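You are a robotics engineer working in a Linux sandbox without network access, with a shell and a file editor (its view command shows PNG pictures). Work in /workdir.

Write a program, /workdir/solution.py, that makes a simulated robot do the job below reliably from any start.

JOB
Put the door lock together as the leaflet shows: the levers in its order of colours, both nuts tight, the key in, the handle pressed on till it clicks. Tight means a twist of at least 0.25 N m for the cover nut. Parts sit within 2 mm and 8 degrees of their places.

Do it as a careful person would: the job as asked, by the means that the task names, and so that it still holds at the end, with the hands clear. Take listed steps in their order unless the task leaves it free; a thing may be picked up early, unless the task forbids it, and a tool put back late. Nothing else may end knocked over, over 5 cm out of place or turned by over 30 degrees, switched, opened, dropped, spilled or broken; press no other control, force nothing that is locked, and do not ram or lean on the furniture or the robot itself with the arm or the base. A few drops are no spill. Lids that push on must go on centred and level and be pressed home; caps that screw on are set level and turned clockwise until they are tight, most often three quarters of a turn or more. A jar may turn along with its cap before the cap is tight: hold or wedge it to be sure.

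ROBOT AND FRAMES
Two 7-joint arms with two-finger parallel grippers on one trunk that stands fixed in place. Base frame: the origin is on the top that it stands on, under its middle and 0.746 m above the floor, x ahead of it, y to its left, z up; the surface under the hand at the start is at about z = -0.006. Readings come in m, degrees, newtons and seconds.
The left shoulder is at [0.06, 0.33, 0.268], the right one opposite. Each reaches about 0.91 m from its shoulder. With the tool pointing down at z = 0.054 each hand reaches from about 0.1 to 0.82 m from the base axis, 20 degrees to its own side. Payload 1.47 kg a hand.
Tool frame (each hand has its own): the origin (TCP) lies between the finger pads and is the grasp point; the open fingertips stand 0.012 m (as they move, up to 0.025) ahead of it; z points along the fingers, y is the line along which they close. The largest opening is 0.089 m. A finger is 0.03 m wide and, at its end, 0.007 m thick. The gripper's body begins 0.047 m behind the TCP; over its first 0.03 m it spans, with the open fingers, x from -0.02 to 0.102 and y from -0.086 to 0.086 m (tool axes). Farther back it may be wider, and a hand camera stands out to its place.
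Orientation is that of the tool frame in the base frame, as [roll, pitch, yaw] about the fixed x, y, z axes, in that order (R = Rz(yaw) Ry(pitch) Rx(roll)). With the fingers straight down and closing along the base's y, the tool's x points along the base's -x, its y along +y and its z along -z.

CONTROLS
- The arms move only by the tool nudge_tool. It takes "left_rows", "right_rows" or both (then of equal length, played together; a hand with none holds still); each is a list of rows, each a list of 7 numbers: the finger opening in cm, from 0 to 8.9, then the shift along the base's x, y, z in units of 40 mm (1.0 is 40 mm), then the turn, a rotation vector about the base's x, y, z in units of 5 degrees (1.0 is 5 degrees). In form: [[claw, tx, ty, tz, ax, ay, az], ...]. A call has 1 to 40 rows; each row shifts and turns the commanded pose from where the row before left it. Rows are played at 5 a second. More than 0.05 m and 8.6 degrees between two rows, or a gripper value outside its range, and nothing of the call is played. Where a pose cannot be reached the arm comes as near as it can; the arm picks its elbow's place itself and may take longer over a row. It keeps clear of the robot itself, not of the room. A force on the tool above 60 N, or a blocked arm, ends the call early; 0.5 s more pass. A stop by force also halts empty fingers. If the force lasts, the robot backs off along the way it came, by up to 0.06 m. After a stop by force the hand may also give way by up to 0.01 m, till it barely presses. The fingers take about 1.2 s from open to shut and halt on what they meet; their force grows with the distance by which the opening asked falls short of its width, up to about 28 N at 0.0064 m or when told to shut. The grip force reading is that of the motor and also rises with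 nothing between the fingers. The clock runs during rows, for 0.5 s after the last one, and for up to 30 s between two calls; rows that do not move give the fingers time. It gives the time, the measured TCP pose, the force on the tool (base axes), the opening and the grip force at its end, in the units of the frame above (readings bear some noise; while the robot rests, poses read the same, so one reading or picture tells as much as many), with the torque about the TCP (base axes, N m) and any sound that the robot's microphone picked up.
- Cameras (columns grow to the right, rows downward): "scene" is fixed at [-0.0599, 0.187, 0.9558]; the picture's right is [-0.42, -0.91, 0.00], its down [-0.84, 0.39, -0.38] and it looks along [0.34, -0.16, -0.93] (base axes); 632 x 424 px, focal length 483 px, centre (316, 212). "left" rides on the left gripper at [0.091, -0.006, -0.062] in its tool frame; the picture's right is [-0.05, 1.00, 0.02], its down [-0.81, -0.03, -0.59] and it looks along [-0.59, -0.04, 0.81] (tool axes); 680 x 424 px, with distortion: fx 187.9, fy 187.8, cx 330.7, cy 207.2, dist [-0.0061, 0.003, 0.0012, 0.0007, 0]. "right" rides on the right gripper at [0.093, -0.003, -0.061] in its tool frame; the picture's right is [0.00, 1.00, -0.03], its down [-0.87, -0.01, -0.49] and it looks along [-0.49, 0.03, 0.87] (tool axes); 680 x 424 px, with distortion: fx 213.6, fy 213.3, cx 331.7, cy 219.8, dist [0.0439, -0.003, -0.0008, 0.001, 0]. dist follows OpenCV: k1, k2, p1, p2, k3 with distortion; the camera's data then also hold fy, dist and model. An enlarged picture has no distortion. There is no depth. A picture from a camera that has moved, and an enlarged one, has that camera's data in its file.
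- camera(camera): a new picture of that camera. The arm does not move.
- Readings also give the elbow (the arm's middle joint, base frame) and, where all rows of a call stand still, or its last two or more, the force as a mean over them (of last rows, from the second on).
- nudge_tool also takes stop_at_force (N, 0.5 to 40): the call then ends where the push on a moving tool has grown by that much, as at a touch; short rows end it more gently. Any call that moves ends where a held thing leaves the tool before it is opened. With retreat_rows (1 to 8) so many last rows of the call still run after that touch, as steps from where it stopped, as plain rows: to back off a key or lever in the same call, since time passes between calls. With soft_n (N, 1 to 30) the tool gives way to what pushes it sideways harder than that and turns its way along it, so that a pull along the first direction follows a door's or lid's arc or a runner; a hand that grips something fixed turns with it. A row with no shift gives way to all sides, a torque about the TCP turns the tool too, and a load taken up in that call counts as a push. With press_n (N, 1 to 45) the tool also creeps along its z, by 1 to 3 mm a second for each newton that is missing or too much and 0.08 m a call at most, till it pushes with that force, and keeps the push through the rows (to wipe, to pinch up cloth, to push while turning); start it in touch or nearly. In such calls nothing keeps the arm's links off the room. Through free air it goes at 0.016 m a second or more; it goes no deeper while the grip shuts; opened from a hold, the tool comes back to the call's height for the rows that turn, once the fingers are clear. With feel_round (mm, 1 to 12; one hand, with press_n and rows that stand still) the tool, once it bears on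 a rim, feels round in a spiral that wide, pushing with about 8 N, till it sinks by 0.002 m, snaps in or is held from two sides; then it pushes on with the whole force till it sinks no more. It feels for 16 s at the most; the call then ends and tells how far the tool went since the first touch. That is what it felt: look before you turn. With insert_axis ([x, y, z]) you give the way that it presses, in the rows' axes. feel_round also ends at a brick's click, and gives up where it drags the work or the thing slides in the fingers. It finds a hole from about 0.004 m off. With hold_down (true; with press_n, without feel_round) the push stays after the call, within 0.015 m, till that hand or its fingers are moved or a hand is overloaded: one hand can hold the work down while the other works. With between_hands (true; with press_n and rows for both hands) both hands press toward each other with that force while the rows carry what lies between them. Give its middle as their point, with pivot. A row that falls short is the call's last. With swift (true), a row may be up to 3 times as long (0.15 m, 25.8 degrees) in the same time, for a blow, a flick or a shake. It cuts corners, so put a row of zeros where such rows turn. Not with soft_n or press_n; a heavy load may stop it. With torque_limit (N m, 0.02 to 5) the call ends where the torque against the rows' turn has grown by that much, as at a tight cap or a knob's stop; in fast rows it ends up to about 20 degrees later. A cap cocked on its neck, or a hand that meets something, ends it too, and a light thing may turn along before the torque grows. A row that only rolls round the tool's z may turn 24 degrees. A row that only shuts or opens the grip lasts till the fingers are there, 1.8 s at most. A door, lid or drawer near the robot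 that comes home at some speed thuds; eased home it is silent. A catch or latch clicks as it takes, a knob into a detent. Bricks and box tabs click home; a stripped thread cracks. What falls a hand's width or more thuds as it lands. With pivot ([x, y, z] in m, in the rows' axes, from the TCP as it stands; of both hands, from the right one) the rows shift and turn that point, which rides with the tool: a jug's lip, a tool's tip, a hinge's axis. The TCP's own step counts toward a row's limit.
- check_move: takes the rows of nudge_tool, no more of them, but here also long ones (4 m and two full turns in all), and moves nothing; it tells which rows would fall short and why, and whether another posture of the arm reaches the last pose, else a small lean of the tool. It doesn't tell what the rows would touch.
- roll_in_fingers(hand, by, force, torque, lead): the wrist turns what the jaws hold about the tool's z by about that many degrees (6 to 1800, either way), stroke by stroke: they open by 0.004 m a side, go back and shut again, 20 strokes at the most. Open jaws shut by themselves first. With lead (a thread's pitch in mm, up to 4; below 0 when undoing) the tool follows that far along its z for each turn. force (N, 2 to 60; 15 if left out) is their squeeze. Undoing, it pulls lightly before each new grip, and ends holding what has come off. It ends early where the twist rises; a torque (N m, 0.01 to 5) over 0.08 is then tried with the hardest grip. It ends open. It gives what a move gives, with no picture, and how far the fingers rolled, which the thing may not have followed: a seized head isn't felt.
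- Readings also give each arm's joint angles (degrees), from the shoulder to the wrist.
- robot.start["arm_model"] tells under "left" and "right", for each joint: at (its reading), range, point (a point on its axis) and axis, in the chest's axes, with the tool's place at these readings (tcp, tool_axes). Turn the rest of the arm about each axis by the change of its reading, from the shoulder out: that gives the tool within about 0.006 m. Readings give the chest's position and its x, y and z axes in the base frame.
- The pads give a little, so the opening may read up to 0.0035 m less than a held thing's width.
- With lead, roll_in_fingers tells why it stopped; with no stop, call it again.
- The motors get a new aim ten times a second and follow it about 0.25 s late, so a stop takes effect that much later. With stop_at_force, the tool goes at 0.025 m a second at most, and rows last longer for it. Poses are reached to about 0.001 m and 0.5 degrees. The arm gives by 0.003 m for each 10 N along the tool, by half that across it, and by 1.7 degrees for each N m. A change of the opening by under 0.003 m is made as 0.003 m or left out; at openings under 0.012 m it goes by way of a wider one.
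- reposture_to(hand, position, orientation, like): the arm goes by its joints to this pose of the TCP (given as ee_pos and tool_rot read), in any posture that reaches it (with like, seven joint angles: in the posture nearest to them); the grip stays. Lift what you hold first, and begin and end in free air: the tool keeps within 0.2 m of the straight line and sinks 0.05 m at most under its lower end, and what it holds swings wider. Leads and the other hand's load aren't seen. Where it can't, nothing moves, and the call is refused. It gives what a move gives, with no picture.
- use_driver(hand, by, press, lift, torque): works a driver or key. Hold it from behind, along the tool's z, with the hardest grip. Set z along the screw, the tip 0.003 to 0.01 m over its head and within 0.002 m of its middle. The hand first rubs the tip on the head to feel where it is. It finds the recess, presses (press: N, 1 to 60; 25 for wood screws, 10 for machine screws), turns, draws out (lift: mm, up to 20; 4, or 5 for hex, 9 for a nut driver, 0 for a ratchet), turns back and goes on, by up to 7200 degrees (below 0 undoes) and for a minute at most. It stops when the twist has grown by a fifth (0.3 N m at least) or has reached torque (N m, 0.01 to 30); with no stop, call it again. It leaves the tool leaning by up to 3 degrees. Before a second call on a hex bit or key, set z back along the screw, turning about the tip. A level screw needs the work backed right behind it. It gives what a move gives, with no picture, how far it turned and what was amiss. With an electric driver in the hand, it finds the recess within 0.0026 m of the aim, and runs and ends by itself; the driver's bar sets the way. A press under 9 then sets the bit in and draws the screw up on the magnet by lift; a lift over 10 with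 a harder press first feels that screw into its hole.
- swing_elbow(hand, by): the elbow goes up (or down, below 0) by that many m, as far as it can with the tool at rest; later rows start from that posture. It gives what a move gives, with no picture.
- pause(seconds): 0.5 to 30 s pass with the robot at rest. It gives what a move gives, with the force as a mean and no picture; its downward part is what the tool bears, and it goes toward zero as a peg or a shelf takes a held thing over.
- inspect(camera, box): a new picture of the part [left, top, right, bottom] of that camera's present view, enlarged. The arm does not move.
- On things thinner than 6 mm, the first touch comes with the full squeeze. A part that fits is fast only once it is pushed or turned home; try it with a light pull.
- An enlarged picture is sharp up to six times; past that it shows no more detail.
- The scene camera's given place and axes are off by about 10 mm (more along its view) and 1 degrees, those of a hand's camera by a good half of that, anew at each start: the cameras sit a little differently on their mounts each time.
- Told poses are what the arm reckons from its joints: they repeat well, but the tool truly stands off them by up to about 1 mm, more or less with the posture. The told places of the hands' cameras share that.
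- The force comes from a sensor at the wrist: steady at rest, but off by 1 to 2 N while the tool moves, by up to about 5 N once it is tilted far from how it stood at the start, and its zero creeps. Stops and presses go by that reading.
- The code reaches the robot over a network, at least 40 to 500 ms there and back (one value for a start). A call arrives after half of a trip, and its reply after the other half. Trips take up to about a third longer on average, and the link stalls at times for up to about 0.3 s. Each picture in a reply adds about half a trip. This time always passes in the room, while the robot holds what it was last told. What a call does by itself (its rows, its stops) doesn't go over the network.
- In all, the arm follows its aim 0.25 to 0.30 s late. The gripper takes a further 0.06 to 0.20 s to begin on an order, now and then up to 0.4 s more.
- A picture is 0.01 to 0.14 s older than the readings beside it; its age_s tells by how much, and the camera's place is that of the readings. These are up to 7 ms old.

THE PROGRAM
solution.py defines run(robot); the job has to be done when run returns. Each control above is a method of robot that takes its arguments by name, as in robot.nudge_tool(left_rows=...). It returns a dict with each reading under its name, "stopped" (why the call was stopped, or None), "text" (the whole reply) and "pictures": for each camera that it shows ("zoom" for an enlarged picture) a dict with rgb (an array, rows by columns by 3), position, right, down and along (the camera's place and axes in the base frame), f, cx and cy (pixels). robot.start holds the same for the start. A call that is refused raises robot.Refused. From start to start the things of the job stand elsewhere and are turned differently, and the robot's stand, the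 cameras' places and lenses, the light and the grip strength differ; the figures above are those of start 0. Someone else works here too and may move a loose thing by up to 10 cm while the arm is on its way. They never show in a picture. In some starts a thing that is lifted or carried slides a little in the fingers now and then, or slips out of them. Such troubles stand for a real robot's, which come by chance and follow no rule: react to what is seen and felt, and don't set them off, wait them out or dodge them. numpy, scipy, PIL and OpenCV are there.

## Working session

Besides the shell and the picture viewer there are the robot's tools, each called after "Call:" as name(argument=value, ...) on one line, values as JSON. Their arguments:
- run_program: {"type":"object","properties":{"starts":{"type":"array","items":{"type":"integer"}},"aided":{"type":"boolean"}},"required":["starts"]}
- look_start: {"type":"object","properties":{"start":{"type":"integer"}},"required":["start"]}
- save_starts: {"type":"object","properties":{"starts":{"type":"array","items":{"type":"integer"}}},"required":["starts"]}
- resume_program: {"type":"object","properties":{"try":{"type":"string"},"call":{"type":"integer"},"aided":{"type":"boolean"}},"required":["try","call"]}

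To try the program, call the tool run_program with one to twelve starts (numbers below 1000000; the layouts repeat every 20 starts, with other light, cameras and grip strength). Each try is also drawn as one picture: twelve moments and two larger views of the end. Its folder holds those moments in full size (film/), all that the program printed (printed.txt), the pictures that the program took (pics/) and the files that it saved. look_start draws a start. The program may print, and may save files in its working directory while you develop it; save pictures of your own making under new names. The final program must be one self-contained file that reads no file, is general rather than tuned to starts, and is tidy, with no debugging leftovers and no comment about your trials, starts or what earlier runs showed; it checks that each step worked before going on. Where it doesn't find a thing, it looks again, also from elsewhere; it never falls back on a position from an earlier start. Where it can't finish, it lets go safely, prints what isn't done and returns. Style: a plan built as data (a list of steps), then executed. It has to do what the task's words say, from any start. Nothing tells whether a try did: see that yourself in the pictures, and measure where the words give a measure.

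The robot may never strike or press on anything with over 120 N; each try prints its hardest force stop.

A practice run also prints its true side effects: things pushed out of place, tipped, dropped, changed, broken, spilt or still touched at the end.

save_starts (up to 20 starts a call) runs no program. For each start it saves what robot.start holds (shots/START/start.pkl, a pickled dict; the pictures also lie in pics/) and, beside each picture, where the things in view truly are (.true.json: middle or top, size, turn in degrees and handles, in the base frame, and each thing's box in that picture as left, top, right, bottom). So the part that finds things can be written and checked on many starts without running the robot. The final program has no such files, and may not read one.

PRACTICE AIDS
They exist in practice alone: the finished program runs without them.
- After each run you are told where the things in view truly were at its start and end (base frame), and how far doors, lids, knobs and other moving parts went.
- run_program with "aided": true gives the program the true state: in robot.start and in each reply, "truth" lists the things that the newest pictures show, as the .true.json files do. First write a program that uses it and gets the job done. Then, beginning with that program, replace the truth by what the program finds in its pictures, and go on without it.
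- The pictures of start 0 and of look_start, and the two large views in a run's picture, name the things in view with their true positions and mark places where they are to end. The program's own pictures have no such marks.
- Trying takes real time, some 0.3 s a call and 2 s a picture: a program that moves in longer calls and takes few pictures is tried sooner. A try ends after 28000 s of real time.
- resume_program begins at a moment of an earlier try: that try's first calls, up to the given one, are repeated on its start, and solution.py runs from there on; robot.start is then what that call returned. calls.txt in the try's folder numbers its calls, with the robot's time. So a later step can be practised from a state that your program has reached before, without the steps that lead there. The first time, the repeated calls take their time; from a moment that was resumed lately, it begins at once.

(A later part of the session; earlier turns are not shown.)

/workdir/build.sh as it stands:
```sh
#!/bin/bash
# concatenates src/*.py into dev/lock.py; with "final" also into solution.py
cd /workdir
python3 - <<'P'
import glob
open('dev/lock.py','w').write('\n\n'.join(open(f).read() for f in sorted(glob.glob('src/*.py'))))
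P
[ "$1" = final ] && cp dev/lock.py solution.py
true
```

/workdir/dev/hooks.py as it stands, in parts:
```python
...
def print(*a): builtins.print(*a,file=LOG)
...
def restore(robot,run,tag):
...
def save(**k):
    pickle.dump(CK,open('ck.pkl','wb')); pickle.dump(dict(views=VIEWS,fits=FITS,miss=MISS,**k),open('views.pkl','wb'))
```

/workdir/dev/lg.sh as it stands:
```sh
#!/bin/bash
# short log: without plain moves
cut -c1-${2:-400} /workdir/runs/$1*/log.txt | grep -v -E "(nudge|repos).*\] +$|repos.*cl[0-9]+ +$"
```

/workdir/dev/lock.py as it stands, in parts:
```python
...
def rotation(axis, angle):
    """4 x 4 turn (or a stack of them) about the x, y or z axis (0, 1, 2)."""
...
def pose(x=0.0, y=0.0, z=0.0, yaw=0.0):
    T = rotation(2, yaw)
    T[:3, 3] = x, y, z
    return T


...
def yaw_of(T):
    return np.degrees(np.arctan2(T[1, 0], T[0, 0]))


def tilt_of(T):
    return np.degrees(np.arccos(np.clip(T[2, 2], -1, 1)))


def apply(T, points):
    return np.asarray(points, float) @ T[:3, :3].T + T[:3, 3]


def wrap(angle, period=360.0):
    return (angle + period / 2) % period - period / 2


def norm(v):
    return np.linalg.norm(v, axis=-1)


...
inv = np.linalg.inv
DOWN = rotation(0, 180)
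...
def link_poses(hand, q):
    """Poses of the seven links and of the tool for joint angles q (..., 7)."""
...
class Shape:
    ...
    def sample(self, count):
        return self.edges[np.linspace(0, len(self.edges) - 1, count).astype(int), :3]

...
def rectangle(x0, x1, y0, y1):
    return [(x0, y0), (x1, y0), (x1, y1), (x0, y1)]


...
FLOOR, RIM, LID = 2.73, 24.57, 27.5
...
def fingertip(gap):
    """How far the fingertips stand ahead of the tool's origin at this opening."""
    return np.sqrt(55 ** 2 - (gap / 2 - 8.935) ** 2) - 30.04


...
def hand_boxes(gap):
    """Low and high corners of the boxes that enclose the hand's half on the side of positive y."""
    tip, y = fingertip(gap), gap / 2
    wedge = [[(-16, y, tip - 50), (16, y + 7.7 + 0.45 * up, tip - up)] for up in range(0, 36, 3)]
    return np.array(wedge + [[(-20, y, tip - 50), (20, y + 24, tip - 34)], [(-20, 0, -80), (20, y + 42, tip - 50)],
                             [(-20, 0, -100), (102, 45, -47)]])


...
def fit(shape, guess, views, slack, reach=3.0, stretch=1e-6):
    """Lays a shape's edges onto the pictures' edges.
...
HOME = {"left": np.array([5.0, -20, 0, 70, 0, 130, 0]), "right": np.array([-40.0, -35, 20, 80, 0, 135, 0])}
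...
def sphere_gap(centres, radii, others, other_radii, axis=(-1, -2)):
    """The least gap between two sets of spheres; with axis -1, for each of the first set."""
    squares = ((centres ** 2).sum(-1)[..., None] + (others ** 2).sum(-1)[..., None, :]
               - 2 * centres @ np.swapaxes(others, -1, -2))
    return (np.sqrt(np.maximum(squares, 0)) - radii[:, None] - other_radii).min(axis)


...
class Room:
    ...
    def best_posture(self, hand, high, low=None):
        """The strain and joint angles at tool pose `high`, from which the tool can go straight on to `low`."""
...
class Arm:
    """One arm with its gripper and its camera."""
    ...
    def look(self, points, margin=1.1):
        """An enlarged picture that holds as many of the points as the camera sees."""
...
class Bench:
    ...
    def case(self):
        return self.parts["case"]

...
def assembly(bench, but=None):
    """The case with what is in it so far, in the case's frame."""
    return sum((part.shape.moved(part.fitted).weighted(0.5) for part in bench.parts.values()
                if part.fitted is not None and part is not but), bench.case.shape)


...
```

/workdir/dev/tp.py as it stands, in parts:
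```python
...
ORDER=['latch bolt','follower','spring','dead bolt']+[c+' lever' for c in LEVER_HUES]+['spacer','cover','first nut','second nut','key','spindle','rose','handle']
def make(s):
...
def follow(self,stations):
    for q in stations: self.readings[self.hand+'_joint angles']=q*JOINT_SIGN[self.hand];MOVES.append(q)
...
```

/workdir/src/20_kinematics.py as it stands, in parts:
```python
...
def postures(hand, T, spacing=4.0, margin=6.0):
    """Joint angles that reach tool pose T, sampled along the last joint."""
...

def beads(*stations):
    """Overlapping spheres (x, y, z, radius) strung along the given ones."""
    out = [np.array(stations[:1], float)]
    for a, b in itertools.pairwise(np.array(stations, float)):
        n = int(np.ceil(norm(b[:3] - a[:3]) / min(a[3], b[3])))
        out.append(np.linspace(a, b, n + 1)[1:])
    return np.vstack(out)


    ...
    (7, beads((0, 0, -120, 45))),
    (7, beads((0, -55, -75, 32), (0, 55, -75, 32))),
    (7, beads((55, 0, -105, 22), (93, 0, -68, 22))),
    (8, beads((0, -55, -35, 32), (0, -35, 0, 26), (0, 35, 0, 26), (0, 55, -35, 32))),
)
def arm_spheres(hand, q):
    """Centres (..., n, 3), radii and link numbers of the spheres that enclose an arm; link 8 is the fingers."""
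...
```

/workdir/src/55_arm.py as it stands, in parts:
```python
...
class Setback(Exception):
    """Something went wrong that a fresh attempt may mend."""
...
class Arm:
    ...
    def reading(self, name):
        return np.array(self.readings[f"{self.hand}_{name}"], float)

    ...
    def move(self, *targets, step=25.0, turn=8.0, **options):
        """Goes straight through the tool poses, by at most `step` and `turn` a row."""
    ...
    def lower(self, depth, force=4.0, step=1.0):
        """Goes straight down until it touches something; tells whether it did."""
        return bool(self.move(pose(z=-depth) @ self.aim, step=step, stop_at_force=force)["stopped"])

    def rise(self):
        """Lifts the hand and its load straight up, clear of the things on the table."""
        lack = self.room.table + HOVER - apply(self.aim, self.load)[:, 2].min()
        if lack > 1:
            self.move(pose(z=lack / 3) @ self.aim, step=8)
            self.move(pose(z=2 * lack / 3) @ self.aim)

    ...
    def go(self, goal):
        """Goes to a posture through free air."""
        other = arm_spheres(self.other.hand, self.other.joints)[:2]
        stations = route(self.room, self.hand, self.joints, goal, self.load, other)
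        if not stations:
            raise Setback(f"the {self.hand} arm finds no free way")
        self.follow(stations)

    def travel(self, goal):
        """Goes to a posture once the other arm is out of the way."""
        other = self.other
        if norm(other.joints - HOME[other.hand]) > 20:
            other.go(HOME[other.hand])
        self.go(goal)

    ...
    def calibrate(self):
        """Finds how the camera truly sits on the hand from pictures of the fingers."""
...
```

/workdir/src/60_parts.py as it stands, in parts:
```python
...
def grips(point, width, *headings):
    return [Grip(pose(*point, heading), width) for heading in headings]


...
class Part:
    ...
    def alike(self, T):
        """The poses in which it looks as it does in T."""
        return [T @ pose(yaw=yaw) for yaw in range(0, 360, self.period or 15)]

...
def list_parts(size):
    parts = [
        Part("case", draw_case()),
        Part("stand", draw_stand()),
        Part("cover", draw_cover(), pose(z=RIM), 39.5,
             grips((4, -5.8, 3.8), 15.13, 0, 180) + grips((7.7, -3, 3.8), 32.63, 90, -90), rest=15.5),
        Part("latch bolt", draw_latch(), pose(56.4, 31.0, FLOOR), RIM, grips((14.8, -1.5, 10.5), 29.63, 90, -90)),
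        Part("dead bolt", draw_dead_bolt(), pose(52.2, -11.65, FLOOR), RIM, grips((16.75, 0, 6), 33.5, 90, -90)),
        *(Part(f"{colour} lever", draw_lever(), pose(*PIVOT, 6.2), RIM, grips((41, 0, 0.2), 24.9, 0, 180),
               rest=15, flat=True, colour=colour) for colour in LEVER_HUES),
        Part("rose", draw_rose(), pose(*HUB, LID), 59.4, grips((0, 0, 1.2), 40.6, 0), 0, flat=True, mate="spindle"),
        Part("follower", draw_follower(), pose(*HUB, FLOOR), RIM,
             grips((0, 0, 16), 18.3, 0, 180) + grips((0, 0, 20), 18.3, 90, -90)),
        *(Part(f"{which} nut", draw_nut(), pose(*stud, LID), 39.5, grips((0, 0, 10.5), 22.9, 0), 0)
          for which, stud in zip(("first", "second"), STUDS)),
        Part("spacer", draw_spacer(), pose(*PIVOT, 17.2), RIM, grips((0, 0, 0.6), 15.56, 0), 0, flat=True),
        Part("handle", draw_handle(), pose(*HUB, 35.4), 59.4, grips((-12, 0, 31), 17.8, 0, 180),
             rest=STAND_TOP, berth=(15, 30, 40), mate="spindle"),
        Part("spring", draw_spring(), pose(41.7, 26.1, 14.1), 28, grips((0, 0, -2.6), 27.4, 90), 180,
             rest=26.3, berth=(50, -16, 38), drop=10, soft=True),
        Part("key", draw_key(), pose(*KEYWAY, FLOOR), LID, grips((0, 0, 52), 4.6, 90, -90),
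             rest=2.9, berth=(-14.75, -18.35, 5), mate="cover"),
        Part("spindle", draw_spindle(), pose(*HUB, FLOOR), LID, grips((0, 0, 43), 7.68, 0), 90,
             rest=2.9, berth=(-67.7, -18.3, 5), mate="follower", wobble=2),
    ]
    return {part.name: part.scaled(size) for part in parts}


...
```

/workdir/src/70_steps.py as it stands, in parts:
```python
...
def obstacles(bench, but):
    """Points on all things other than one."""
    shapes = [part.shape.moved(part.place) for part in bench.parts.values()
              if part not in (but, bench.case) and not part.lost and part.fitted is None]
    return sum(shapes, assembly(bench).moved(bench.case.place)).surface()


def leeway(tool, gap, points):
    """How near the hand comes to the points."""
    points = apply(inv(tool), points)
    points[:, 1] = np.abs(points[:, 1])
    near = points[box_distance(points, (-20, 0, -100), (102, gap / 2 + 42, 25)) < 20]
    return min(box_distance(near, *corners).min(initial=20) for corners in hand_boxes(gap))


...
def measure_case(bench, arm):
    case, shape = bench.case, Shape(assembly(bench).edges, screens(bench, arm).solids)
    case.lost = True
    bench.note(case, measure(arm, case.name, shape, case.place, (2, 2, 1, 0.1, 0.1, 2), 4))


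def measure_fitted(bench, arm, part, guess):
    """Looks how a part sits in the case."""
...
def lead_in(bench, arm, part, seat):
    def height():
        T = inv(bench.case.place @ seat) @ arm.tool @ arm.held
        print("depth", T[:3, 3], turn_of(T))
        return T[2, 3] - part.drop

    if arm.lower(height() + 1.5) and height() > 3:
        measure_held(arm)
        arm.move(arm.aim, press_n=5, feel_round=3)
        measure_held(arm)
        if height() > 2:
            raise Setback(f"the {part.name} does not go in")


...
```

```bash
cd /workdir && dev/lg.sh 018 300 | grep -v " run: "
```

```text
      fit0 v0 case: 0.69 seen 592 [-0.84  0.87 -0.38] [0.03 0.04 0.05] 
      fit1 v1 see: 0.81 seen 152 [ 0.04  0.25 -0.22] [-0.05  0.02 -0.  ] 
PRINT nut [ 0.36 -0.37  6.3 ] [-0.04 -0.27 35.11] [ -87.2   54.2   35.6   71.3  -30.7   63.8 -114.9]
   #394 t593 l nudge [ 346.3 -268.8   67.9] g22.5 F [-0.2  0.5  0. ] {'torque_limit': 0.08} 
PRINT [-55.8  49.  -13.5  72.6  12.8  59.6 124. ] [-0.18 -0.12 -0.02]
      fit2 v2 case: 0.67 seen 593 [-0.15  1.58 -0.51] [-0.   -0.01 -1.06] 
      fit3 v3 see: 0.81 seen 148 [ 0.02  0.12 -0.41] [-0.03  0.03  0.  ] 
PRINT nut [ 0.47 -0.34  5.89] [-0.04  0.94 35.83] [ -85.4   53.    32.5   71.8  -27.5   62.7 -110.2]
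   #401 t604 l nudge [ 348.  -268.9   67. ] g22.5 F [-0.2  1.  -0.4] {'torque_limit': 0.08} 
PRINT [-55.3  49.3 -14.1  72.3  13.3  59.7 129.5] [-0.19 -0.12 -0.02]
      fit4 v4 case: 0.64 seen 596 [0.21 1.03 0.33] [ 0.04  0.01 -1.12] 
      fit5 v5 see: 0.79 seen 152 [ 0.01 -0.02 -0.9 ] [-0.01  0.01  0.  ] 
PRINT nut [ 0.45 -0.36  4.99] [ 0.17  1.01 34.59] [ -86.1   53.9   34.1   71.3  -29.3   63.3 -109.2]
   #408 t618 l nudge [ 349.6 -268.5   66.1] g22.5 F [ 0.3  0.3 -0.1] {'torque_limit': 0.08} 
PRINT [-54.8  49.8 -14.7  71.8  13.8  60.  130. ] [-0.14 -0.09  0.01]
      fit6 v6 case: 0.66 seen 590 [-0.16  1.25 -0.35] [ 0.01 -0.01 -0.63] 
      fit7 v7 see: 0.79 seen 147 [ 0.05 -0.01 -0.47] [-0.02  0.02  0.  ] 
PRINT nut [ 0.47 -0.41  4.51] [ 0.25  0.53 34.66] [ -85.3   53.9   33.1   70.8  -28.5   63.4 -109.3]
   #415 t630 l nudge [ 349.7 -267.5   64.7] g22.5 F [ 0.2 -0.5 -1.4] {'torque_limit': 0.08} 
PRINT [-55.5  49.4 -13.4  72.5  12.7  59.4 130.7] [-0.2  -0.06  0.01]
      fit8 v8 case: 0.64 seen 588 [-0.85  0.33  0.34] [ 0.03  0.02 -0.59] 
      fit9 v9 see: 0.80 seen 153 [-0.03 -0.08 -0.98] [-0.02 -0.02 -0.  ] 
PRINT nut [ 0.38 -0.43  3.53] [ 0.16 -0.41 34.58] [ -85.    53.8   32.6   71.1  -28.    62.8 -110. ]
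   #422 t643 l nudge [ 351.1 -267.2   64.4] g22.5 F [ 0.8 -0.5 -0.3] {'torque_limit': 0.08} 
PRINT [-54.6  49.3 -14.6  72.9  13.9  58.9 129.7] [-0.12 -0.14 -0.01]
      fit10 v10 case: 0.65 seen 592 [-0.5   1.1   0.02] [ 0.02  0.01 -0.69] 
      fit11 v11 see: 0.81 seen 152 [-0.06  0.08 -0.5 ] [-0.02 -0.01  0.  ] 
PRINT nut [ 0.42 -0.34  3.04] [ 0.08  0.32 34.38] [ -85.4   54.    33.6   71.2  -29.1   63.1 -108.7]
   #429 t656 l nudge [ 352.5 -267.2   63.8] g22.5 F [ 0.2  0.2 -0.3] {'torque_limit': 0.08} 
PRINT [-54.3  49.7 -15.   72.3  14.2  59.4 130.3] [-0.14 -0.04 -0.02]
      fit12 v12 case: 0.64 seen 587 [0.05 0.97 0.01] [ 0.02  0.02 -0.92] 
      fit13 v13 see: 0.80 seen 152 [-0.08  0.03 -0.84] [-0.01 -0.03 -0.  ] 
PRINT nut [ 0.4  -0.26  2.2 ] [-0.51  0.75 35.04] [ -85.5   54.3   34.1   70.9  -29.5   63.4 -108.7]
   #436 t669 l nudge [ 352.7 -266.9   63. ] g22.5 F [ 0.5  0.3 -2.5] {'torque_limit': 0.08} 
PRINT [-54.4  49.9 -14.9  72.   14.2  59.6 130.1] [-0.13 -0.09  0.03]
      fit14 v14 case: 0.65 seen 582 [-0.23  0.3  -0.42] [-0.01 -0.   -0.66] 
      fit15 v15 see: 0.80 seen 152 [-0.02 -0.02 -0.43] [-0.02 -0.    0.  ] 
PRINT nut [ 0.38 -0.25  1.77] [-0.02 -0.13 34.92] [ -85.2   54.1   33.4   71.2  -28.9   62.8 -109. ]
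   #443 t684 l nudge [ 352.7 -266.4   62.2] g22.8 F [-0.3 -0.7 -0.4] {'torque_limit': 0.08} 
PRINT [-54.9  49.8 -13.9  72.3  13.2  59.3 130.3] [-0.1  -0.16  0.  ]
      fit16 v16 case: 0.64 seen 574 [-1.1  -0.58  0.15] [0.02 0.01 0.03] 
      fit17 v17 see: 0.80 seen 151 [ 0.05 -0.13 -0.81] [ 0. -0. -0.] 
PRINT nut [ 0.28 -0.36  0.95] [-0.2  -0.83 34.33] [ -85.2   54.6   34.1   70.7  -30.    63.3 -108.4]
   #450 t698 l nudge [ 352.6 -266.5   61.7] g22.5 F [-0.2 -0.6  0. ] {'torque_limit': 0.08} stopped in row 20 (left hand): the torque grew by the amount asked; the commanded pose is now the measured one
PRINT [-76.   50.5  18.1  72.2 -15.3  59.7 -25.7] [ 0.14 -0.15 -0.05]
      fit18 v18 case: 0.63 seen 454 [ 0.23 -0.37  0.41] [ 0.02 -0.06 -0.07] 
      fit19 v19 see: 0.78 seen 150 [-0.25 -0.45 -0.47] [ 0.11 -0.02  0.  ] 
PRINT nut [-0.24 -0.37  0.49] [-0.55 -0.04 33.36] [-76.   50.5  18.1  72.2 -15.3  59.7 -25.7]
== snug call 452 cpu 2
   #453 t700 l nudge [ 353.3 -266.2   61.7] g22.5 F [ 0.5 -0.9 -0.2] {'torque_limit': 0.3} 
PRINT [-75.4  50.3  17.3  72.2 -14.6  59.5 -22.1] [ 0.07 -0.14  0.07]
      fit20 v20 case: 0.61 seen 462 [-0.32  0.7   0.14] [ 0.01 -0.06 -1.03] 
      fit21 v21 see: 0.79 seen 146 [ 0.05 -0.14 -0.05] [0.03 0.02 0.  ] 
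PRINT nut [-0.33 -0.49  0.43] [-0.66 -0.05 33.47] [-75.4  50.3  17.3  72.2 -14.6  59.5 -22.1]
   #456 t704 l nudge [ 352.5 -266.1   61.4] g22.5 F [-0.5 -0.7  0.1] {'torque_limit': 0.3} 
PRINT [-74.9  50.1  16.5  72.5 -13.9  59.2 -18.5] [-0.09  0.11  0.07]
      fit22 v22 case: 0.63 seen 462 [-1.06 -1.38  0.09] [ 0.01 -0.05 -2.88] 
      fit23 v23 see: 0.78 seen 146 [-0.23 -0.1  -0.22] [-0.01 -0.02  0.  ] 
PRINT nut [-0.53 -0.34  0.22] [-0.95 -0.01 33.72] [-74.9  50.1  16.5  72.5 -13.9  59.2 -18.5]
   #459 t707 l nudge [ 353.4 -266.4   61.5] g22.5 F [0.  1.4 0.5] {'torque_limit': 0.3} 
PRINT [-74.3  50.   15.6  72.5 -13.3  59.1 -14.8] [ 0.04 -0.02 -0.04]
      fit24 v24 case: 0.61 seen 462 [-0.71 -0.75 -0.04] [ 0.01 -0.06 -3.29] 
      fit25 v25 see: 0.78 seen 146 [0.39 0.04 0.04] [-0.02  0.03 -0.  ] 
PRINT nut [-0.31 -0.66  0.26] [-0.9  -0.09 33.69] [-74.3  50.   15.6  72.5 -13.3  59.1 -14.8]
   #462 t709 l nudge [ 352.7 -266.7   61.5] g22.5 F [-0.6  0.2  0. ] {'torque_limit': 0.3} 
PRINT [-73.6  50.   14.7  72.1 -12.6  59.4 -11.2] [-0.08 -0.08  0.13]
      fit26 v26 case: 0.59 seen 467 [-1.08 -1.52 -0.11] [ 0.   -0.06 -3.56] 
      fit27 v27 see: 0.79 seen 145 [-0.31 -0.07 -0.11] [-0.02 -0.04  0.  ] 
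PRINT nut [-0.52 -0.43  0.15] [-0.91 -0.04 33.77] [-73.6  50.   14.7  72.1 -12.6  59.4 -11.2]
   #465 t712 l nudge [ 352.5 -266.5   61.5] g22.5 F [ 0.4 -0.3  0. ] {'torque_limit': 0.3} 
PRINT [-73.2  49.9  13.9  72.2 -11.8  59.2  -7.8] [-0.05  0.07  0.14]
      fit28 v28 case: 0.60 seen 467 [-1.96 -1.13  0.09] [ 0.01 -0.04 -3.33] 
      fit29 v29 see: 0.79 seen 145 [0.15 0.   0.1 ] [-0.02  0.02 -0.  ] 
PRINT nut [-0.45 -0.56  0.25] [-0.87 -0.06 33.73] [-73.2  49.9  13.9  72.2 -11.8  59.2  -7.8]
   #468 t714 l nudge [ 352.2 -266.7   61.5] g22.5 F [ 0.5 -1.  -0.2] {'torque_limit': 0.3} 
PRINT [-72.7  49.7  13.1  72.4 -11.1  59.   -4.1] [ 0.04 -0.08  0.09]
      fit30 v30 case: 0.63 seen 469 [-1.29 -1.18 -0.16] [ 0.01 -0.03 -3.78] 
      fit31 v31 see: 0.78 seen 145 [-0.06 -0.03  0.01] [-0.03 -0.01 -0.  ] 
PRINT nut [-0.5  -0.52  0.26] [-0.94 -0.06 33.79] [-72.7  49.7  13.1  72.4 -11.1  59.   -4.1]
   #471 t717 l nudge [ 352.7 -266.7   61.5] g22.5 F [-0.5 -0.9 -0.2] {'torque_limit': 0.3} 
PRINT [-72.1  49.7  12.3  72.3 -10.4  59.   -0.6] [ 0.05 -0.15  0.08]
      fit32 v32 case: 0.63 seen 469 [-1.51 -0.47  0.15] [ 0.   -0.05 -3.25] 
      fit33 v33 see: 0.77 seen 145 [-0.05 -0.03 -0.07] [-0.03 -0.   -0.  ] 
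PRINT nut [-0.55 -0.49  0.19] [-1.   -0.04 33.86] [-72.1  49.7  12.3  72.3 -10.4  59.   -0.6]
   #474 t719 l nudge [ 353.  -266.6   61.5] g22.5 F [-0.7 -0.2 -0.2] {'torque_limit': 0.3} 
PRINT [-71.5  49.6  11.4  72.2  -9.6  59.    3.1] [-0.09 -0.15  0.  ]
      fit34 v34 case: 0.64 seen 468 [-1.26 -0.82 -0.13] [ 0.   -0.04 -3.67] 
      fit35 v35 see: 0.77 seen 145 [ 0.06  0.01 -0.02] [-0.04  0.01 -0.  ] 
PRINT nut [-0.52 -0.54  0.17] [-1.05 -0.04 33.89] [-71.5  49.6  11.4  72.2  -9.6  59.    3.1]
```

```bash
cd /workdir && export OMP_NUM_THREADS=1
python3 - <<'E'
s=open('src/20_kinematics.py').read()
s=s.replace("(7, beads((0, -55, -75, 32), (0, 55, -75, 32))),","(7, beads((0, -33, -75, 32), (0, 33, -75, 32))),")
s=s.replace("(8, beads((0, -55, -35, 32), (0, -35, 0, 26), (0, 35, 0, 26), (0, 55, -35, 32))),","(8, beads((0, -55, -55, 32), (0, -35, 0, 26), (0, 35, 0, 26), (0, 55, -55, 32))),")
s=s.replace('''def beads(''','''def nearest_posture(hand, T, like):
    q = postures(hand, T)
    return q[norm(q - like).argmin()]


def beads(''')
open('src/20_kinematics.py','w').write(s)
s=open('src/60_parts.py').read()
s=s.replace("grips((0, 0, 10.5), 22.9, 0), 0)","grips((0, 0, 12), 22.9, 0), 0, drop=6.3)")
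open('src/60_parts.py','w').write(s)
s=open('src/55_arm.py').read()
s=s.replace('''    def rise(self):''','''    def roll(self, angle, turn=23.0, **options):
        """Turns about the fingers' axis, clockwise from behind; tells whether it was stopped."""
        halves = (self.aim @ pose(yaw=share * angle) for share in (0.5, 1))
        return bool(self.move(*halves, turn=turn, **options)["stopped"])

    def rise(self):''')
open('src/55_arm.py','w').write(s)
open('src/75_nuts.py','w').write('''# ---------------------------------------------------------------- tightening a nut with both hands

STROKE, APPROACH = 180.0, 70.0


def stances(room, hand, tools, rolls=(0,)):
    """For each tool pose that an arm can come down to and roll in: strain, posture over it, and the spheres swept."""
    for tool in tools:
        strain, q = room.best_posture(hand, pose(z=APPROACH) @ tool, tool)
        if strain < np.inf:
            sweep = np.vstack([q, nearest_posture(hand, tool, q) + np.outer(rolls, np.eye(7)[6])])
            centres, radii, links = arm_spheres(hand, sweep)
            strain += room.strain(hand, sweep).mean()
            yield strain, q, centres[:, links < 8].reshape(-1, 3), np.tile(radii[links < 8], len(sweep))


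def pressing_tools(bench, nut):
    """Poses in which shut fingers, leaning away from the nut, hover over a corner of the cover."""
    points = obstacles(bench, None)
    points = points[points[:, 2] > bench.room.table + LID + 3]
    body = hand_boxes(0).reshape(-1, 3)
    body = np.array(list(itertools.product((-20, 102), (-50, 50), (-47, -100))))
    for corner in np.array(rectangle(-58, 58, -36, 36)):
        away = corner - nut.seat[:2, 3]
        for swing, lean, roll in itertools.product((-50, -25, 0, 25, 50), (20, 35, 50), range(0, 360, 45)):
            tool = (bench.case.place @ pose(*corner, LID + 16, np.degrees(np.arctan2(away[1], away[0])) + swing)
                    @ rotation(1, lean) @ DOWN @ pose(z=-fingertip(0), yaw=roll))
            if norm(away) > 60 and apply(tool, body)[:, 2].min() > bench.room.table + 42:
                if leeway(pose(z=-12) @ tool, 0, points) > 10:
                    yield tool


def choose_stances(bench, nut):
    """The arm that turns the nut, its posture over the nut, and the other arm's posture over the cover."""
    turning = [place @ nut.grips[0].tool for place in nut.alike(bench.case.place @ nut.seat)]
    pressing, options = list(pressing_tools(bench, nut)), []
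    for arm in bench.arms:
        turners = stances(bench.room, arm.hand, turning, np.linspace(-STROKE / 2, STROKE / 2, 7))
        turners = sorted(turners, key=lambda stance: stance[0])[:8]
        for presser, turner in itertools.product(stances(bench.room, arm.other.hand, pressing), turners):
            gap = sphere_gap(*presser[2:], *turner[2:])
            if gap > 10:
                options.append((presser[0] + turner[0] + 12 * np.exp(-gap / 15), arm, turner[1], presser[1], gap))
    cost, *choice, gap = min(options, key=lambda option: option[0], default=(np.inf, 0))
    print("stances", len(pressing), len(options), cost, gap)
    if cost == np.inf:
        raise Setback(f"there is no room for both hands at the {nut.name}")
    return choice


def tighten(bench, nut):
    arm, over_nut, over_cover = choose_stances(bench, nut)
    helper, grip = arm.other, nut.grips[0]
    helper.travel(over_cover)
    helper.calibrate()
    measure_case(bench, helper)
    helper.grip(0)
    helper.move(pose(z=-APPROACH) @ helper.aim, step=15)
    if not helper.lower(20, 4, 1.5):
        raise Setback("the cover is not under the fingers")
    helper.move(helper.aim, press_n=20, insert_axis=[0, 0, -1], hold_down=True)
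    arm.go(over_nut)
    arm.grip(grip.width + 7)
    heading = inv(bench.case.place) @ arm.aim @ inv(grip.tool)
    for height in (20, 0):
        measure_case(bench, arm)
        measure_fitted(bench, arm, nut, nut.fitted)
        arm.move(bench.case.place @ pose(*nut.fitted[:2, 3], nut.seat[2, 3] + height, yaw_of(heading)) @ grip.tool)
    arm.roll(-STROKE / 2)
    for k in range(18):
        arm.grip(0)
        stopped = arm.roll(STROKE, torque_limit=0.2)
        print(arm.joints, arm.reading("wrist_torque"), helper.reading("ft_force"))
        if stopped:
            return arm
        arm.grip(grip.width + 7)
        arm.roll(-STROKE)
        measure_fitted(bench, arm, nut, pose(z=-0.5) @ nut.fitted)
''')
s=open('src/70_steps.py').read()
s=s.replace("if arm.lower(height() + 1.5)","if arm.lower(height() + 2)")
open('src/70_steps.py','w').write(s)
E
./build.sh; cat dev/tp.py | head -30
```

```text
"""offline planner test"""
from ld import *
import lock as K,sys
LEAF={20:(498,100,-88,.912),21:(521,-104,-107,.897),22:(482,-434,-92,1.026),23:(517,1,-93,.917),25:(549,27,-82,1.016),26:(510,-1,-96,1),27:(504,-325,-89,.967),28:(508,-329,-94,.977),29:(526,-93,-96,.887),30:(493,-49,-98,1),31:(579,-344,-89,1),34:(500,-153,-89,.906),35:(503,58,-86,.99),36:(457,-200,-86,.99),24:(509,10,-95,1)}
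def truths(s):
    try: return pickle.load(open('tt%d.pkl'%s,'rb'))
    except Exception:
        T=survey(s)[1]
        for t in truth(s%20): T.setdefault(t['name'],t)
        pickle.dump(T,open('tt%d.pkl'%s,'wb'));return T
NAMES={'case':('lock case',0,0),'cover':('lock cover',0,0),'latch bolt':('latch bolt',-44,0),'dead bolt':('dead bolt',-19.5,0),'rose':('handle rose',0,0),'follower':('brass follower',0,8),'first nut':('cover nut',0,0),'second nut':('cover nut 2',0,0),'spacer':('nylon spacer',0,0),'handle':('door handle',-49,0),'spring':('coil spring',0,0),'key':('door key',0,0),'spindle':('square spindle',0,0),**{c+' lever':(c+' lock lever',22.8,0) for c in LEVER_HUES}}
ORDER=['latch bolt','follower','spring','dead bolt']+[c+' lever' for c in LEVER_HUES]+['spacer','cover','first nut','second nut','key','spindle','rose','handle']
def make(s):
    T=truths(s);b=ck('010','latch bolt')['bench'];z=T['lock case']['foot_top_z'][0]*1000
    b.size=T['lock case']['size'][0]/.145;b.parts=list_parts(b.size);b.room=Room(table=z)
    for a in b.arms: a.room=b.room
    k,p=(np.array(T[n]['centre'])*1000 for n in('door key','square spindle'))
    st=pose(*k[:2],z,np.degrees(np.arctan2(*(k-p)[1::-1])))@pose(14.75,18.35);b.note(b.parts['stand'],st)
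    for n,(m,x,y) in NAMES.items():
        P=b.parts[n]
        if m in T: b.note(P,tpose(T[m],z+P.rest)@pose(-x,-y))
        elif n=='handle': b.note(P,st@pose(60,30,P.rest))
    x,y,yaw,sz=LEAF.get(s,(520,b.case.place[1,3],-92,1));sh=pose(x,y,z,yaw)@LEAFLET_SLOPE
    b.room.blocks['leaflet']=sh,sz*np.array([-222,0,-300]),sz*np.array([222,322,0]);b.room.back=apply(sh,(0,322*sz,0))[0]+20
    b.fence();return b
MOVES=[]
def follow(self,stations):
    for q in stations: self.readings[self.hand+'_joint angles']=q*JOINT_SIGN[self.hand];MOVES.append(q)
if __name__=='__main__':
  Arm.follow=follow
```

```bash
cd /workdir/dev && export OMP_NUM_THREADS=1 && sed -i 's/    b.fence();return b/    b.fence();b.room.right=min(b.room.right,*(apply(p.place,p.shape.edges[:,:3])[:,1].min()-130 for p in b.parts.values() if not p.lost));return b/' tp.py && sed -n 30,60p tp.py && cat > tn.py <<'E'
from tp import *
Arm.follow=follow
for s in map(int,sys.argv[1:]):
    b=make(s)
    for n in ORDER[:12]: b.parts[n].fitted=b.parts[n].seat
    for a in b.arms: follow(a,[HOME[a.hand]])
    for n in ('first nut','second nut'):
        t=time.time()
        try:
            arm,q,h=choose_stances(b,b.parts[n]); T=link_poses(arm.other.hand,h)[-1]
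            print(s,n,arm.hand,q.round(),h.round(),'lean %.0f'%(180-tilt_of(T)),'%.1fs'%(time.time()-t))
            arm.other.travel(h); arm.go(q)
        except Setback as e: print(s,n,'FAIL',e)
E
(python3 tn.py $(seq 20 29) > o1.txt 2>&1 &  python3 tn.py $(seq 30 39) > o2.txt 2>&1; wait); cat o1.txt o2.txt | awk '/^stances/{printf "%d %d c%.1f gap%.0f | ",$2,$3,$4,$5; next}1'
```

```text
  Arm.follow=follow
  for s in map(int,sys.argv[1:]):
    b=make(s);o=[];t0=time.time();MOVES.clear()
    for n in ORDER:
        P=b.parts[n];nn=n[:3]+n[-1]
        if P.lost: continue
        try:
            arm,grip,place,q=choose(b,P);c1=approach(b,arm,P,place,grip)[0];c2,_,q2=approach(b,arm,P,b.case.place@P.seat,grip)
            if c1>9 or c2>12: o.append('%s:%s%.0f+%.0f(l%.0f)'%(nn,arm.hand[0]+'F'*int(q[5]<0)+'f'*int(q2[5]<0),c1,c2,leeway(place@grip.tool,grip.width+5,obstacles(b,P))))
            g=q;arm.travel(q);arm.part,arm.held=P,inv(grip.tool);g=q2;arm.travel(q2)
        except Setback as e: o.append('%s:NOHAND'%nn if 'no hand' in str(e) else '\n   %s:NOWAY %s solo=%s %s->%s other %s\n'%(nn,arm.hand[0],bool(route(b.room,arm.hand,arm.joints,g,arm.load)),arm.joints.astype(int),g.astype(int),arm.other.joints.astype(int)))
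        for a in b.arms: a.part=None
        P.fitted=P.seat
    print(s,'%.0fs %d moves'%(time.time()-t0,len(MOVES)),*o,flush=True)
184 42 c3.9 gap25 | 20 first nut right [ 54.  -6.   7. 141.   1.  44. -56.] [-36.  27. -11.  99. -13.  85. -28.] lean 35 7.6s
282 707 c3.7 gap32 | 20 second nut left [-71.   5.   6. 129.  -1.  46.  60.] [  26.   33.   13.   96.   13.   97. -112.] lean 50 6.8s
185 48 c9.4 gap20 | 21 first nut left [-63.  -3.  14. 138.   1.  45.  -4.] [ 89.   8.  -7. 136. -68.  54.  44.] lean 50 5.5s
281 680 c1.7 gap45 | 21 second nut left [-52.  -3. -11. 138.  -1.  45.  44.] [ 28.  28.  14.  99.  20.  77. -48.] lean 35 8.4s
186 31 c12.0 gap19 | 22 first nut right [-23. -44.  -2. 169.  -1.  55.  40.] [-35.  46. -48. 105. -27.  -2. -20.] lean 50 4.3s
280 554 c10.3 gap62 | 22 second nut right [ 42. -52. -60. 155. 132. -67. -68.] [ -54.   49.  -17.   72.  -23.   40. -112.] lean 35 5.3s
186 56 c9.9 gap20 | 23 first nut left [-53.  -7.   3. 141.   1.  46.  -4.] [ 70.   8.  15. 134. -67.  58.  44.] lean 50 4.8s
282 653 c1.8 gap48 | 23 second nut left [-44.  -7. -20. 141.  -3.  46.  60.] [ 31.  27.  13. 100.  22.  77. -92.] lean 35 6.9s
180 73 c7.6 gap27 | 24 first nut right [ 63.   3. -11. 131.   1.  46.  48.] [-65. -25.  -2. 165.  57.  36.  72.] lean 35 5.3s
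276 611 c4.6 gap35 | 24 second nut left [-83.   2.  22. 132.  -1.  46.  -4.] [  22.   53.   31.   69.    6.  103. -140.] lean 50 6.8s
185 71 c9.2 gap11 | 25 first nut left [-27.  -8. -16. 144.  -3.  44.   4.] [ 52.   4.  21. 137. -62.  35. -72.] lean 35 5.3s
25 first nut FAIL the left arm finds no free way
281 549 c3.6 gap36 | 25 second nut right [ 37.  -6.  19. 142.   3.  44.  24.] [-16.   6.  -4. 129. -28.  70. -36.] lean 35 12.1s
179 23 c6.8 gap17 | 26 first nut right [ 36.  -8.  23. 143.   5.  45. -48.] [-37.  45. -14.  77. -16. 102. 104.] lean 50 6.0s
26 first nut FAIL the right arm finds no free way
278 647 c3.5 gap35 | 26 second nut left [-72.   3.   3. 131.  -0.  46.  68.] [  28.   24.    6.  109.   16.   94. -116.] lean 50 7.6s
180 31 c13.9 gap19 | 27 first nut right [ 47. -67. -46. 169. -44.  75.  52.] [-61.  25. -10. 132.  14. -26.  88.] lean 50 4.7s
274 799 c12.2 gap73 | 27 second nut right [ 60. -51. -52. 160. 137. -65. -64.] [-39.  32. -27. 103. -30.  34. -96.] lean 35 6.3s
188 41 c16.2 gap19 | 28 first nut right [107. -49. -60. 156. 133. -64. -60.] [-89.  19.   9. 144.  -4. -32.  88.] lean 50 5.0s
283 759 c0.0 gap22 | 28 second nut FAIL there is no room for both hands at the second nut
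188 38 c9.8 gap27 | 29 first nut left [-52. -15.  -2. 150.  -1.  46.  -4.] [ 65.  19.  31. 122. -57.  77.  52.] lean 50 6.4s
283 606 c2.9 gap35 | 29 second nut left [-48. -11. -20. 144.  -5.  46.  60.] [38. 27. 13. 99. 20. 80. 40.] lean 35 10.2s
188 31 c12.2 gap27 | 30 first nut right [ 36. -12.  19. 147.   5.  45.  76.] [  4. -43. -57. 158. 116. -25.  32.] lean 35 7.4s
283 823 c1.3 gap68 | 30 second nut left [-66.  -2.  -7. 136.  -0.  45.  72.] [ 30.  20.  13. 110.  16.  79. -60.] lean 35 6.9s
181 83 c7.8 gap19 | 31 first nut right [ 14. -28.  -2. 160.  -1.  48.  36.] [-82.  24.   6. 133. -18. -27. -84.] lean 50 4.9s
279 733 c4.8 gap65 | 31 second nut right [ -4. -37.  -2. 166.  -2.  51.  48.] [-34.  22. -28. 125.  -4.   2. -68.] lean 35 6.8s
177 36 c11.6 gap11 | 32 first nut left [-49. -19.   2. 153.   1.  46. -32.] [112.   5. -32. 135. -53.  38. -72.] lean 35 4.6s
268 591 c3.1 gap72 | 32 second nut left [-63. -14.  -0. 148.  -0.  45.  28.] [ 36.  49.  17.  70.  20.  99. -48.] lean 50 7.0s
188 94 c8.7 gap18 | 33 first nut left [-70. -13.  35. 147.  11.  45.  -8.] [ 94.  16. -19. 121. -44.  43. -72.] lean 35 4.7s
283 515 c2.4 gap38 | 33 second nut right [ 49.   4.   6. 130.  -1.  46.  16.] [  5.   3. -15. 133. -28.  69. -36.] lean 35 6.2s
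33 second nut FAIL the right arm finds no free way
171 61 c8.4 gap20 | 34 first nut right [ 69. -13. -19. 149.  -6.  44.  44.] [-32.   5. -54. 135.  45.  60.  48.] lean 35 5.9s
280 604 c5.0 gap22 | 34 second nut left [-73.  16.   7. 114.  -2.  50.  44.] [  22.   30.   12.  101.    3.   99. -124.] lean 50 8.6s
34 second nut FAIL the left arm finds no free way
181 42 c9.0 gap31 | 35 first nut left [-42.   0. -15. 135.   0.  45.  12.] [ 98.   8.  -9. 135. -51.  67.  96.] lean 50 5.7s
35 first nut FAIL the left arm finds no free way
274 677 c2.7 gap30 | 35 second nut left [-66.   4.  -3. 130.   0.  46.  60.] [  27.   21.   14.  110.   19.   77. -100.] lean 35 7.9s
169 25 c14.3 gap19 | 36 first nut right [ 52. -72. -51. 170. -49.  78.  56.] [-68.  26.  -3. 132.  16. -28.  84.] lean 50 4.7s
271 795 c12.2 gap48 | 36 second nut right [ 63. -53. -54. 162. 135. -65. -76.] [-69.  23.  -1. 121.  -1.   1. -44.] lean 35 7.3s
183 54 c7.1 gap31 | 37 first nut left [-55.  -7.   3. 142.   1.  45. -16.] [ 64.  16.  26. 125. -57.  74.  96.] lean 50 7.1s
277 559 c2.6 gap67 | 37 second nut left [-57.  -4.  -7. 139.  -1.  45.  32.] [ 27.  41.  17.  84.  21.  95. -52.] lean 50 7.2s
188 21 c10.8 gap11 | 38 first nut right [ 46.  -0.  26. 134.   0.  46.  16.] [-18.  51. -62.  95.  22. 108. 148.] lean 50 6.0s
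283 549 c3.4 gap37 | 38 second nut left [-77. -20.  -2. 153.  -1.  46. -44.] [51. 32. 13. 92. 13. 86. 32.] lean 35 6.2s
188 49 c7.0 gap31 | 39 first nut left [-43. -15.  -4. 149.  -1.  45. -20.] [ 66.  16.  26. 125. -63.  69.  92.] lean 50 4.9s
283 530 c3.4 gap47 | 39 second nut left [-60.  -9.  -1. 144.  -0.  45.  40.] [ 36.  53.  17.  64.  17. 104. -96.] lean 50 6.0s
```

```bash
cd /workdir && cat > solution.py <<'E'
import sys; sys.path.insert(0,'/workdir/dev')
import hooks
from lock import *
from hooks import both as print
def run(robot):
    try:
        D=hooks.restore(robot,'018','snug'); b=D['bench']; order=D['order']; seat=D['seat']
        p=b.parts['first nut']; arm=b.arms[0]
        for press in (0,10,20,30):
            for lim in (.15,.2,.25,.3,.35,.4,.5,.6):
                y0,t0=yaw_of(b.case.place),yaw_of(arm.tool)
                s=arm.roll(14,1,torque_limit=lim,**(dict(press_n=press) if press else {}))
                tq=arm.reading('wrist_torque');F=arm.reading('ft_force')
                C=pose(*arm.tool[:3,3]); S=assembly(b); v=arm.look(apply(b.case.place,S.sample(200)),1.3)
                b.case.place=max((fit(S,C@pose(yaw=-a)@inv(C)@b.case.place,[v],(2,2,1,.1,.1,2),4) for a in range(0,16,2)),key=lambda f:f.score).pose
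                print('EXP',press,lim,s,'tool %.1f case %.1f'%(wrap(yaw_of(arm.tool)-t0),wrap(yaw_of(b.case.place)-y0)),tq,F,arm.tool[2,3].round(1))
                arm.grip(30); arm.move(pose(z=61.7-arm.aim[2,3])@arm.aim); arm.grip(0)
                if not s: break
    finally: hooks.save()
E
```

```text
(no output)
```

Call:
resume_program(try="018_start31", call=452)

```text
start 31: the program crashed; ended at 737 s after 20 calls; force stops 0; side effects: lock cover is still touched; picture: runs/019_start31/film.png
truly, at the start (base frame, m): lock case middle [0.33, -0.294, 0.019], turned -68.0 degrees; red lock lever middle [0.312, -0.144, 0.016], turned 126.0 degrees; yellow lock lever middle [0.354, -0.117, 0.016], turned 121.0 degrees; green lock lever middle [0.458, -0.074, 0.016], turned -87.0 degrees; blue lock lever middle [0.408, -0.097, 0.016], turned 124.0 degrees; latch bolt middle [0.448, -0.26, 0.009], turned -88.0 degrees; dead bolt middle [0.531, -0.261, 0.009], turned -72.0 degrees; brass follower middle [0.484, -0.002, 0.012], turned -71.0 degrees; nylon spacer middle [0.294, 0.033, 0.002], turned -82.0 degrees; handle rose middle [0.371, -0.021, 0.003], turned -114.0 degrees; lock cover middle [0.378, -0.527, 0.022], turned 106.0 degrees; square spindle middle [0.476, -0.432, 0.031], turned -174.0 degrees; door key middle [0.485, -0.484, 0.039], turned -79.0 degrees; coil spring middle [0.485, -0.564, 0.026], turned 120.0 degrees; cover nut middle [0.541, -0.009, 0.009], turned 118.0 degrees; cover nut middle [0.258, -0.017, 0.009], turned 62.0 degrees
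truly, at the end (base frame, m): lock case middle [0.334, -0.289, 0.019], turned -92.0 degrees; latch bolt middle [0.364, -0.302, 0.012], turned -92.0 degrees; dead bolt middle [0.322, -0.321, 0.012], turned -92.0 degrees; brass follower middle [0.351, -0.241, 0.015], turned -91.0 degrees; handle rose middle [0.371, -0.021, 0.003], turned -114.0 degrees; lock cover middle [0.334, -0.289, 0.03], turned -92.0 degrees; square spindle middle [0.476, -0.434, 0.031], turned -174.0 degrees; cover nut middle [0.357, -0.273, 0.037], turned 41.0 degrees; cover nut middle [0.258, -0.017, 0.009], turned 62.0 degrees; lever rest middle [0.382, -0.11, 0.007], turned -65.0 degrees; cover rest middle [0.358, -0.53, 0.008], turned -90.0 degrees; parts block middle [0.512, -0.495, 0.027], turned -79.0 degrees; door lock leaflet middle [0.681, -0.341, 0.138], turned -88.0 degrees
Traceback (most recent call last):
  File "solution.py", line 17, in run
    arm.grip(30); arm.move(pose(z=61.7-arm.aim[2,3])@arm.aim); arm.grip(0)
                  ~~~~~~~~^^^^^^^^^^^^^^^^^^^^^^^^^^^^^^^^^^^
  File "/workdir/dev/hooks.py", line 35, in move
    r=_move(self,*t,**k)
  File "/workdir/dev/lock.py", line 878, in move
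    raise Setback(f"the {self.hand} hand did not get there: {reply['stopped'] or 'out of reach'}")
lock.Setback: the left hand did not get there: out of reach
```

```bash
cd /workdir && grep EXP runs/019*/log.txt; grep press_n runs/019*/log.txt | cut -c1-330 | tail -5
```

```text
PRINT EXP 0 0.15 False tool -14.0 case -9.1 [ 0.06 -0.02  0.12] [-0.2  0.2  0.5] 61.3
PRINT EXP 10 0.15 True tool -2.1 case -1.2 [-0.1  -0.02 -0.1 ] [-0.6 -0.2  0.2] 61.3
PRINT EXP 10 0.2 True tool -4.2 case -1.1 [ 0.07  0.05 -0.01] [-0.9  1.2  1. ] 61.4
PRINT EXP 10 0.25 False tool -13.6 case -6.6 [-0.05 -0.11  0.16] [ 0.4 -0.8  9.2] 60.7
   #459 t713 l nudge [ 353.7 -268.1   61.7] g22.5 F [-0.6 -0.2  0.2] {'torque_limit': 0.15, 'press_n': 10} stopped in row 4 (left hand): the torque grew by the amount asked; the commanded pose is now the measured one
   #464 t720 l nudge [ 355.2 -270.2   61.7] g22.5 F [-0.9  1.2  1. ] {'torque_limit': 0.2, 'press_n': 10} stopped in row 6 (left hand): the torque grew by the amount asked; the commanded pose is now the measured one
   #469 t732 l nudge [ 357.5 -273.3   61. ] g22.5 F [ 0.4 -0.8  9.2] {'torque_limit': 0.25, 'press_n': 10} 
```

```bash
cd /workdir && cut -c1-200 runs/019*/log.txt
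```

```text
   #454 t706 l nudge [ 352.8 -266.2   61.4] g22.5 F [-0.2  0.2  0.5] {'torque_limit': 0.15} 
PRINT EXP 0 0.15 False tool -14.0 case -9.1 [ 0.06 -0.02  0.12] [-0.2  0.2  0.5] 61.3
   #456 t708 l nudge [ 352.8 -266.1   61.3] g30.3 F [-0.7 -0.2 -0.1]  
   #457 t709 l nudge [ 352.8 -266.2   61.4] g30.3 F [-0.5 -0.2 -0.2]  
   #458 t711 l nudge [ 352.8 -266.2   61.4] g22.5 F [-0.3 -0.5 -0.2]  
   #459 t713 l nudge [ 353.7 -268.1   61.7] g22.5 F [-0.6 -0.2  0.2] {'torque_limit': 0.15, 'press_n': 10} stopped in row 4 (left hand): the torque grew by the amount asked; the commanded pose is now 
PRINT EXP 10 0.15 True tool -2.1 case -1.2 [-0.1  -0.02 -0.1 ] [-0.6 -0.2  0.2] 61.3
   #461 t715 l nudge [ 353.9 -268.1   61.6] g30.3 F [-0.3 -0.3 -0.3]  
   #462 t716 l nudge [ 353.9 -268.1   61.7] g30.3 F [-0.4 -0.3 -0.1]  
   #463 t718 l nudge [ 353.9 -268.1   61.6] g22.5 F [ 0.  -0.5 -0.2]  
   #464 t720 l nudge [ 355.2 -270.2   61.7] g22.5 F [-0.9  1.2  1. ] {'torque_limit': 0.2, 'press_n': 10} stopped in row 6 (left hand): the torque grew by the amount asked; the commanded pose is now t
PRINT EXP 10 0.2 True tool -4.2 case -1.1 [ 0.07  0.05 -0.01] [-0.9  1.2  1. ] 61.4
   #466 t723 l nudge [ 355.4 -270.3   61.6] g30.3 F [-0.6 -0.1 -0.2]  
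   #467 t724 l nudge [ 355.4 -270.3   61.6] g30.3 F [-0.6 -0.2 -0.4]  
   #468 t726 l nudge [ 355.4 -270.3   61.6] g22.5 F [-1.1  0.9  0.4]  
   #469 t732 l nudge [ 357.5 -273.3   61. ] g22.5 F [ 0.4 -0.8  9.2] {'torque_limit': 0.25, 'press_n': 10} 
PRINT EXP 10 0.25 False tool -13.6 case -6.6 [-0.05 -0.11  0.16] [ 0.4 -0.8  9.2] 60.7
   #471 t736 l nudge [ 357.5 -273.3   61. ] g30.3 F [-0.2  0.  -0.1]  
   #472 t736 l nudge [ 356.7 -270.5   53.9] g30.3 F [-0.1  0.8  2.8]  
```

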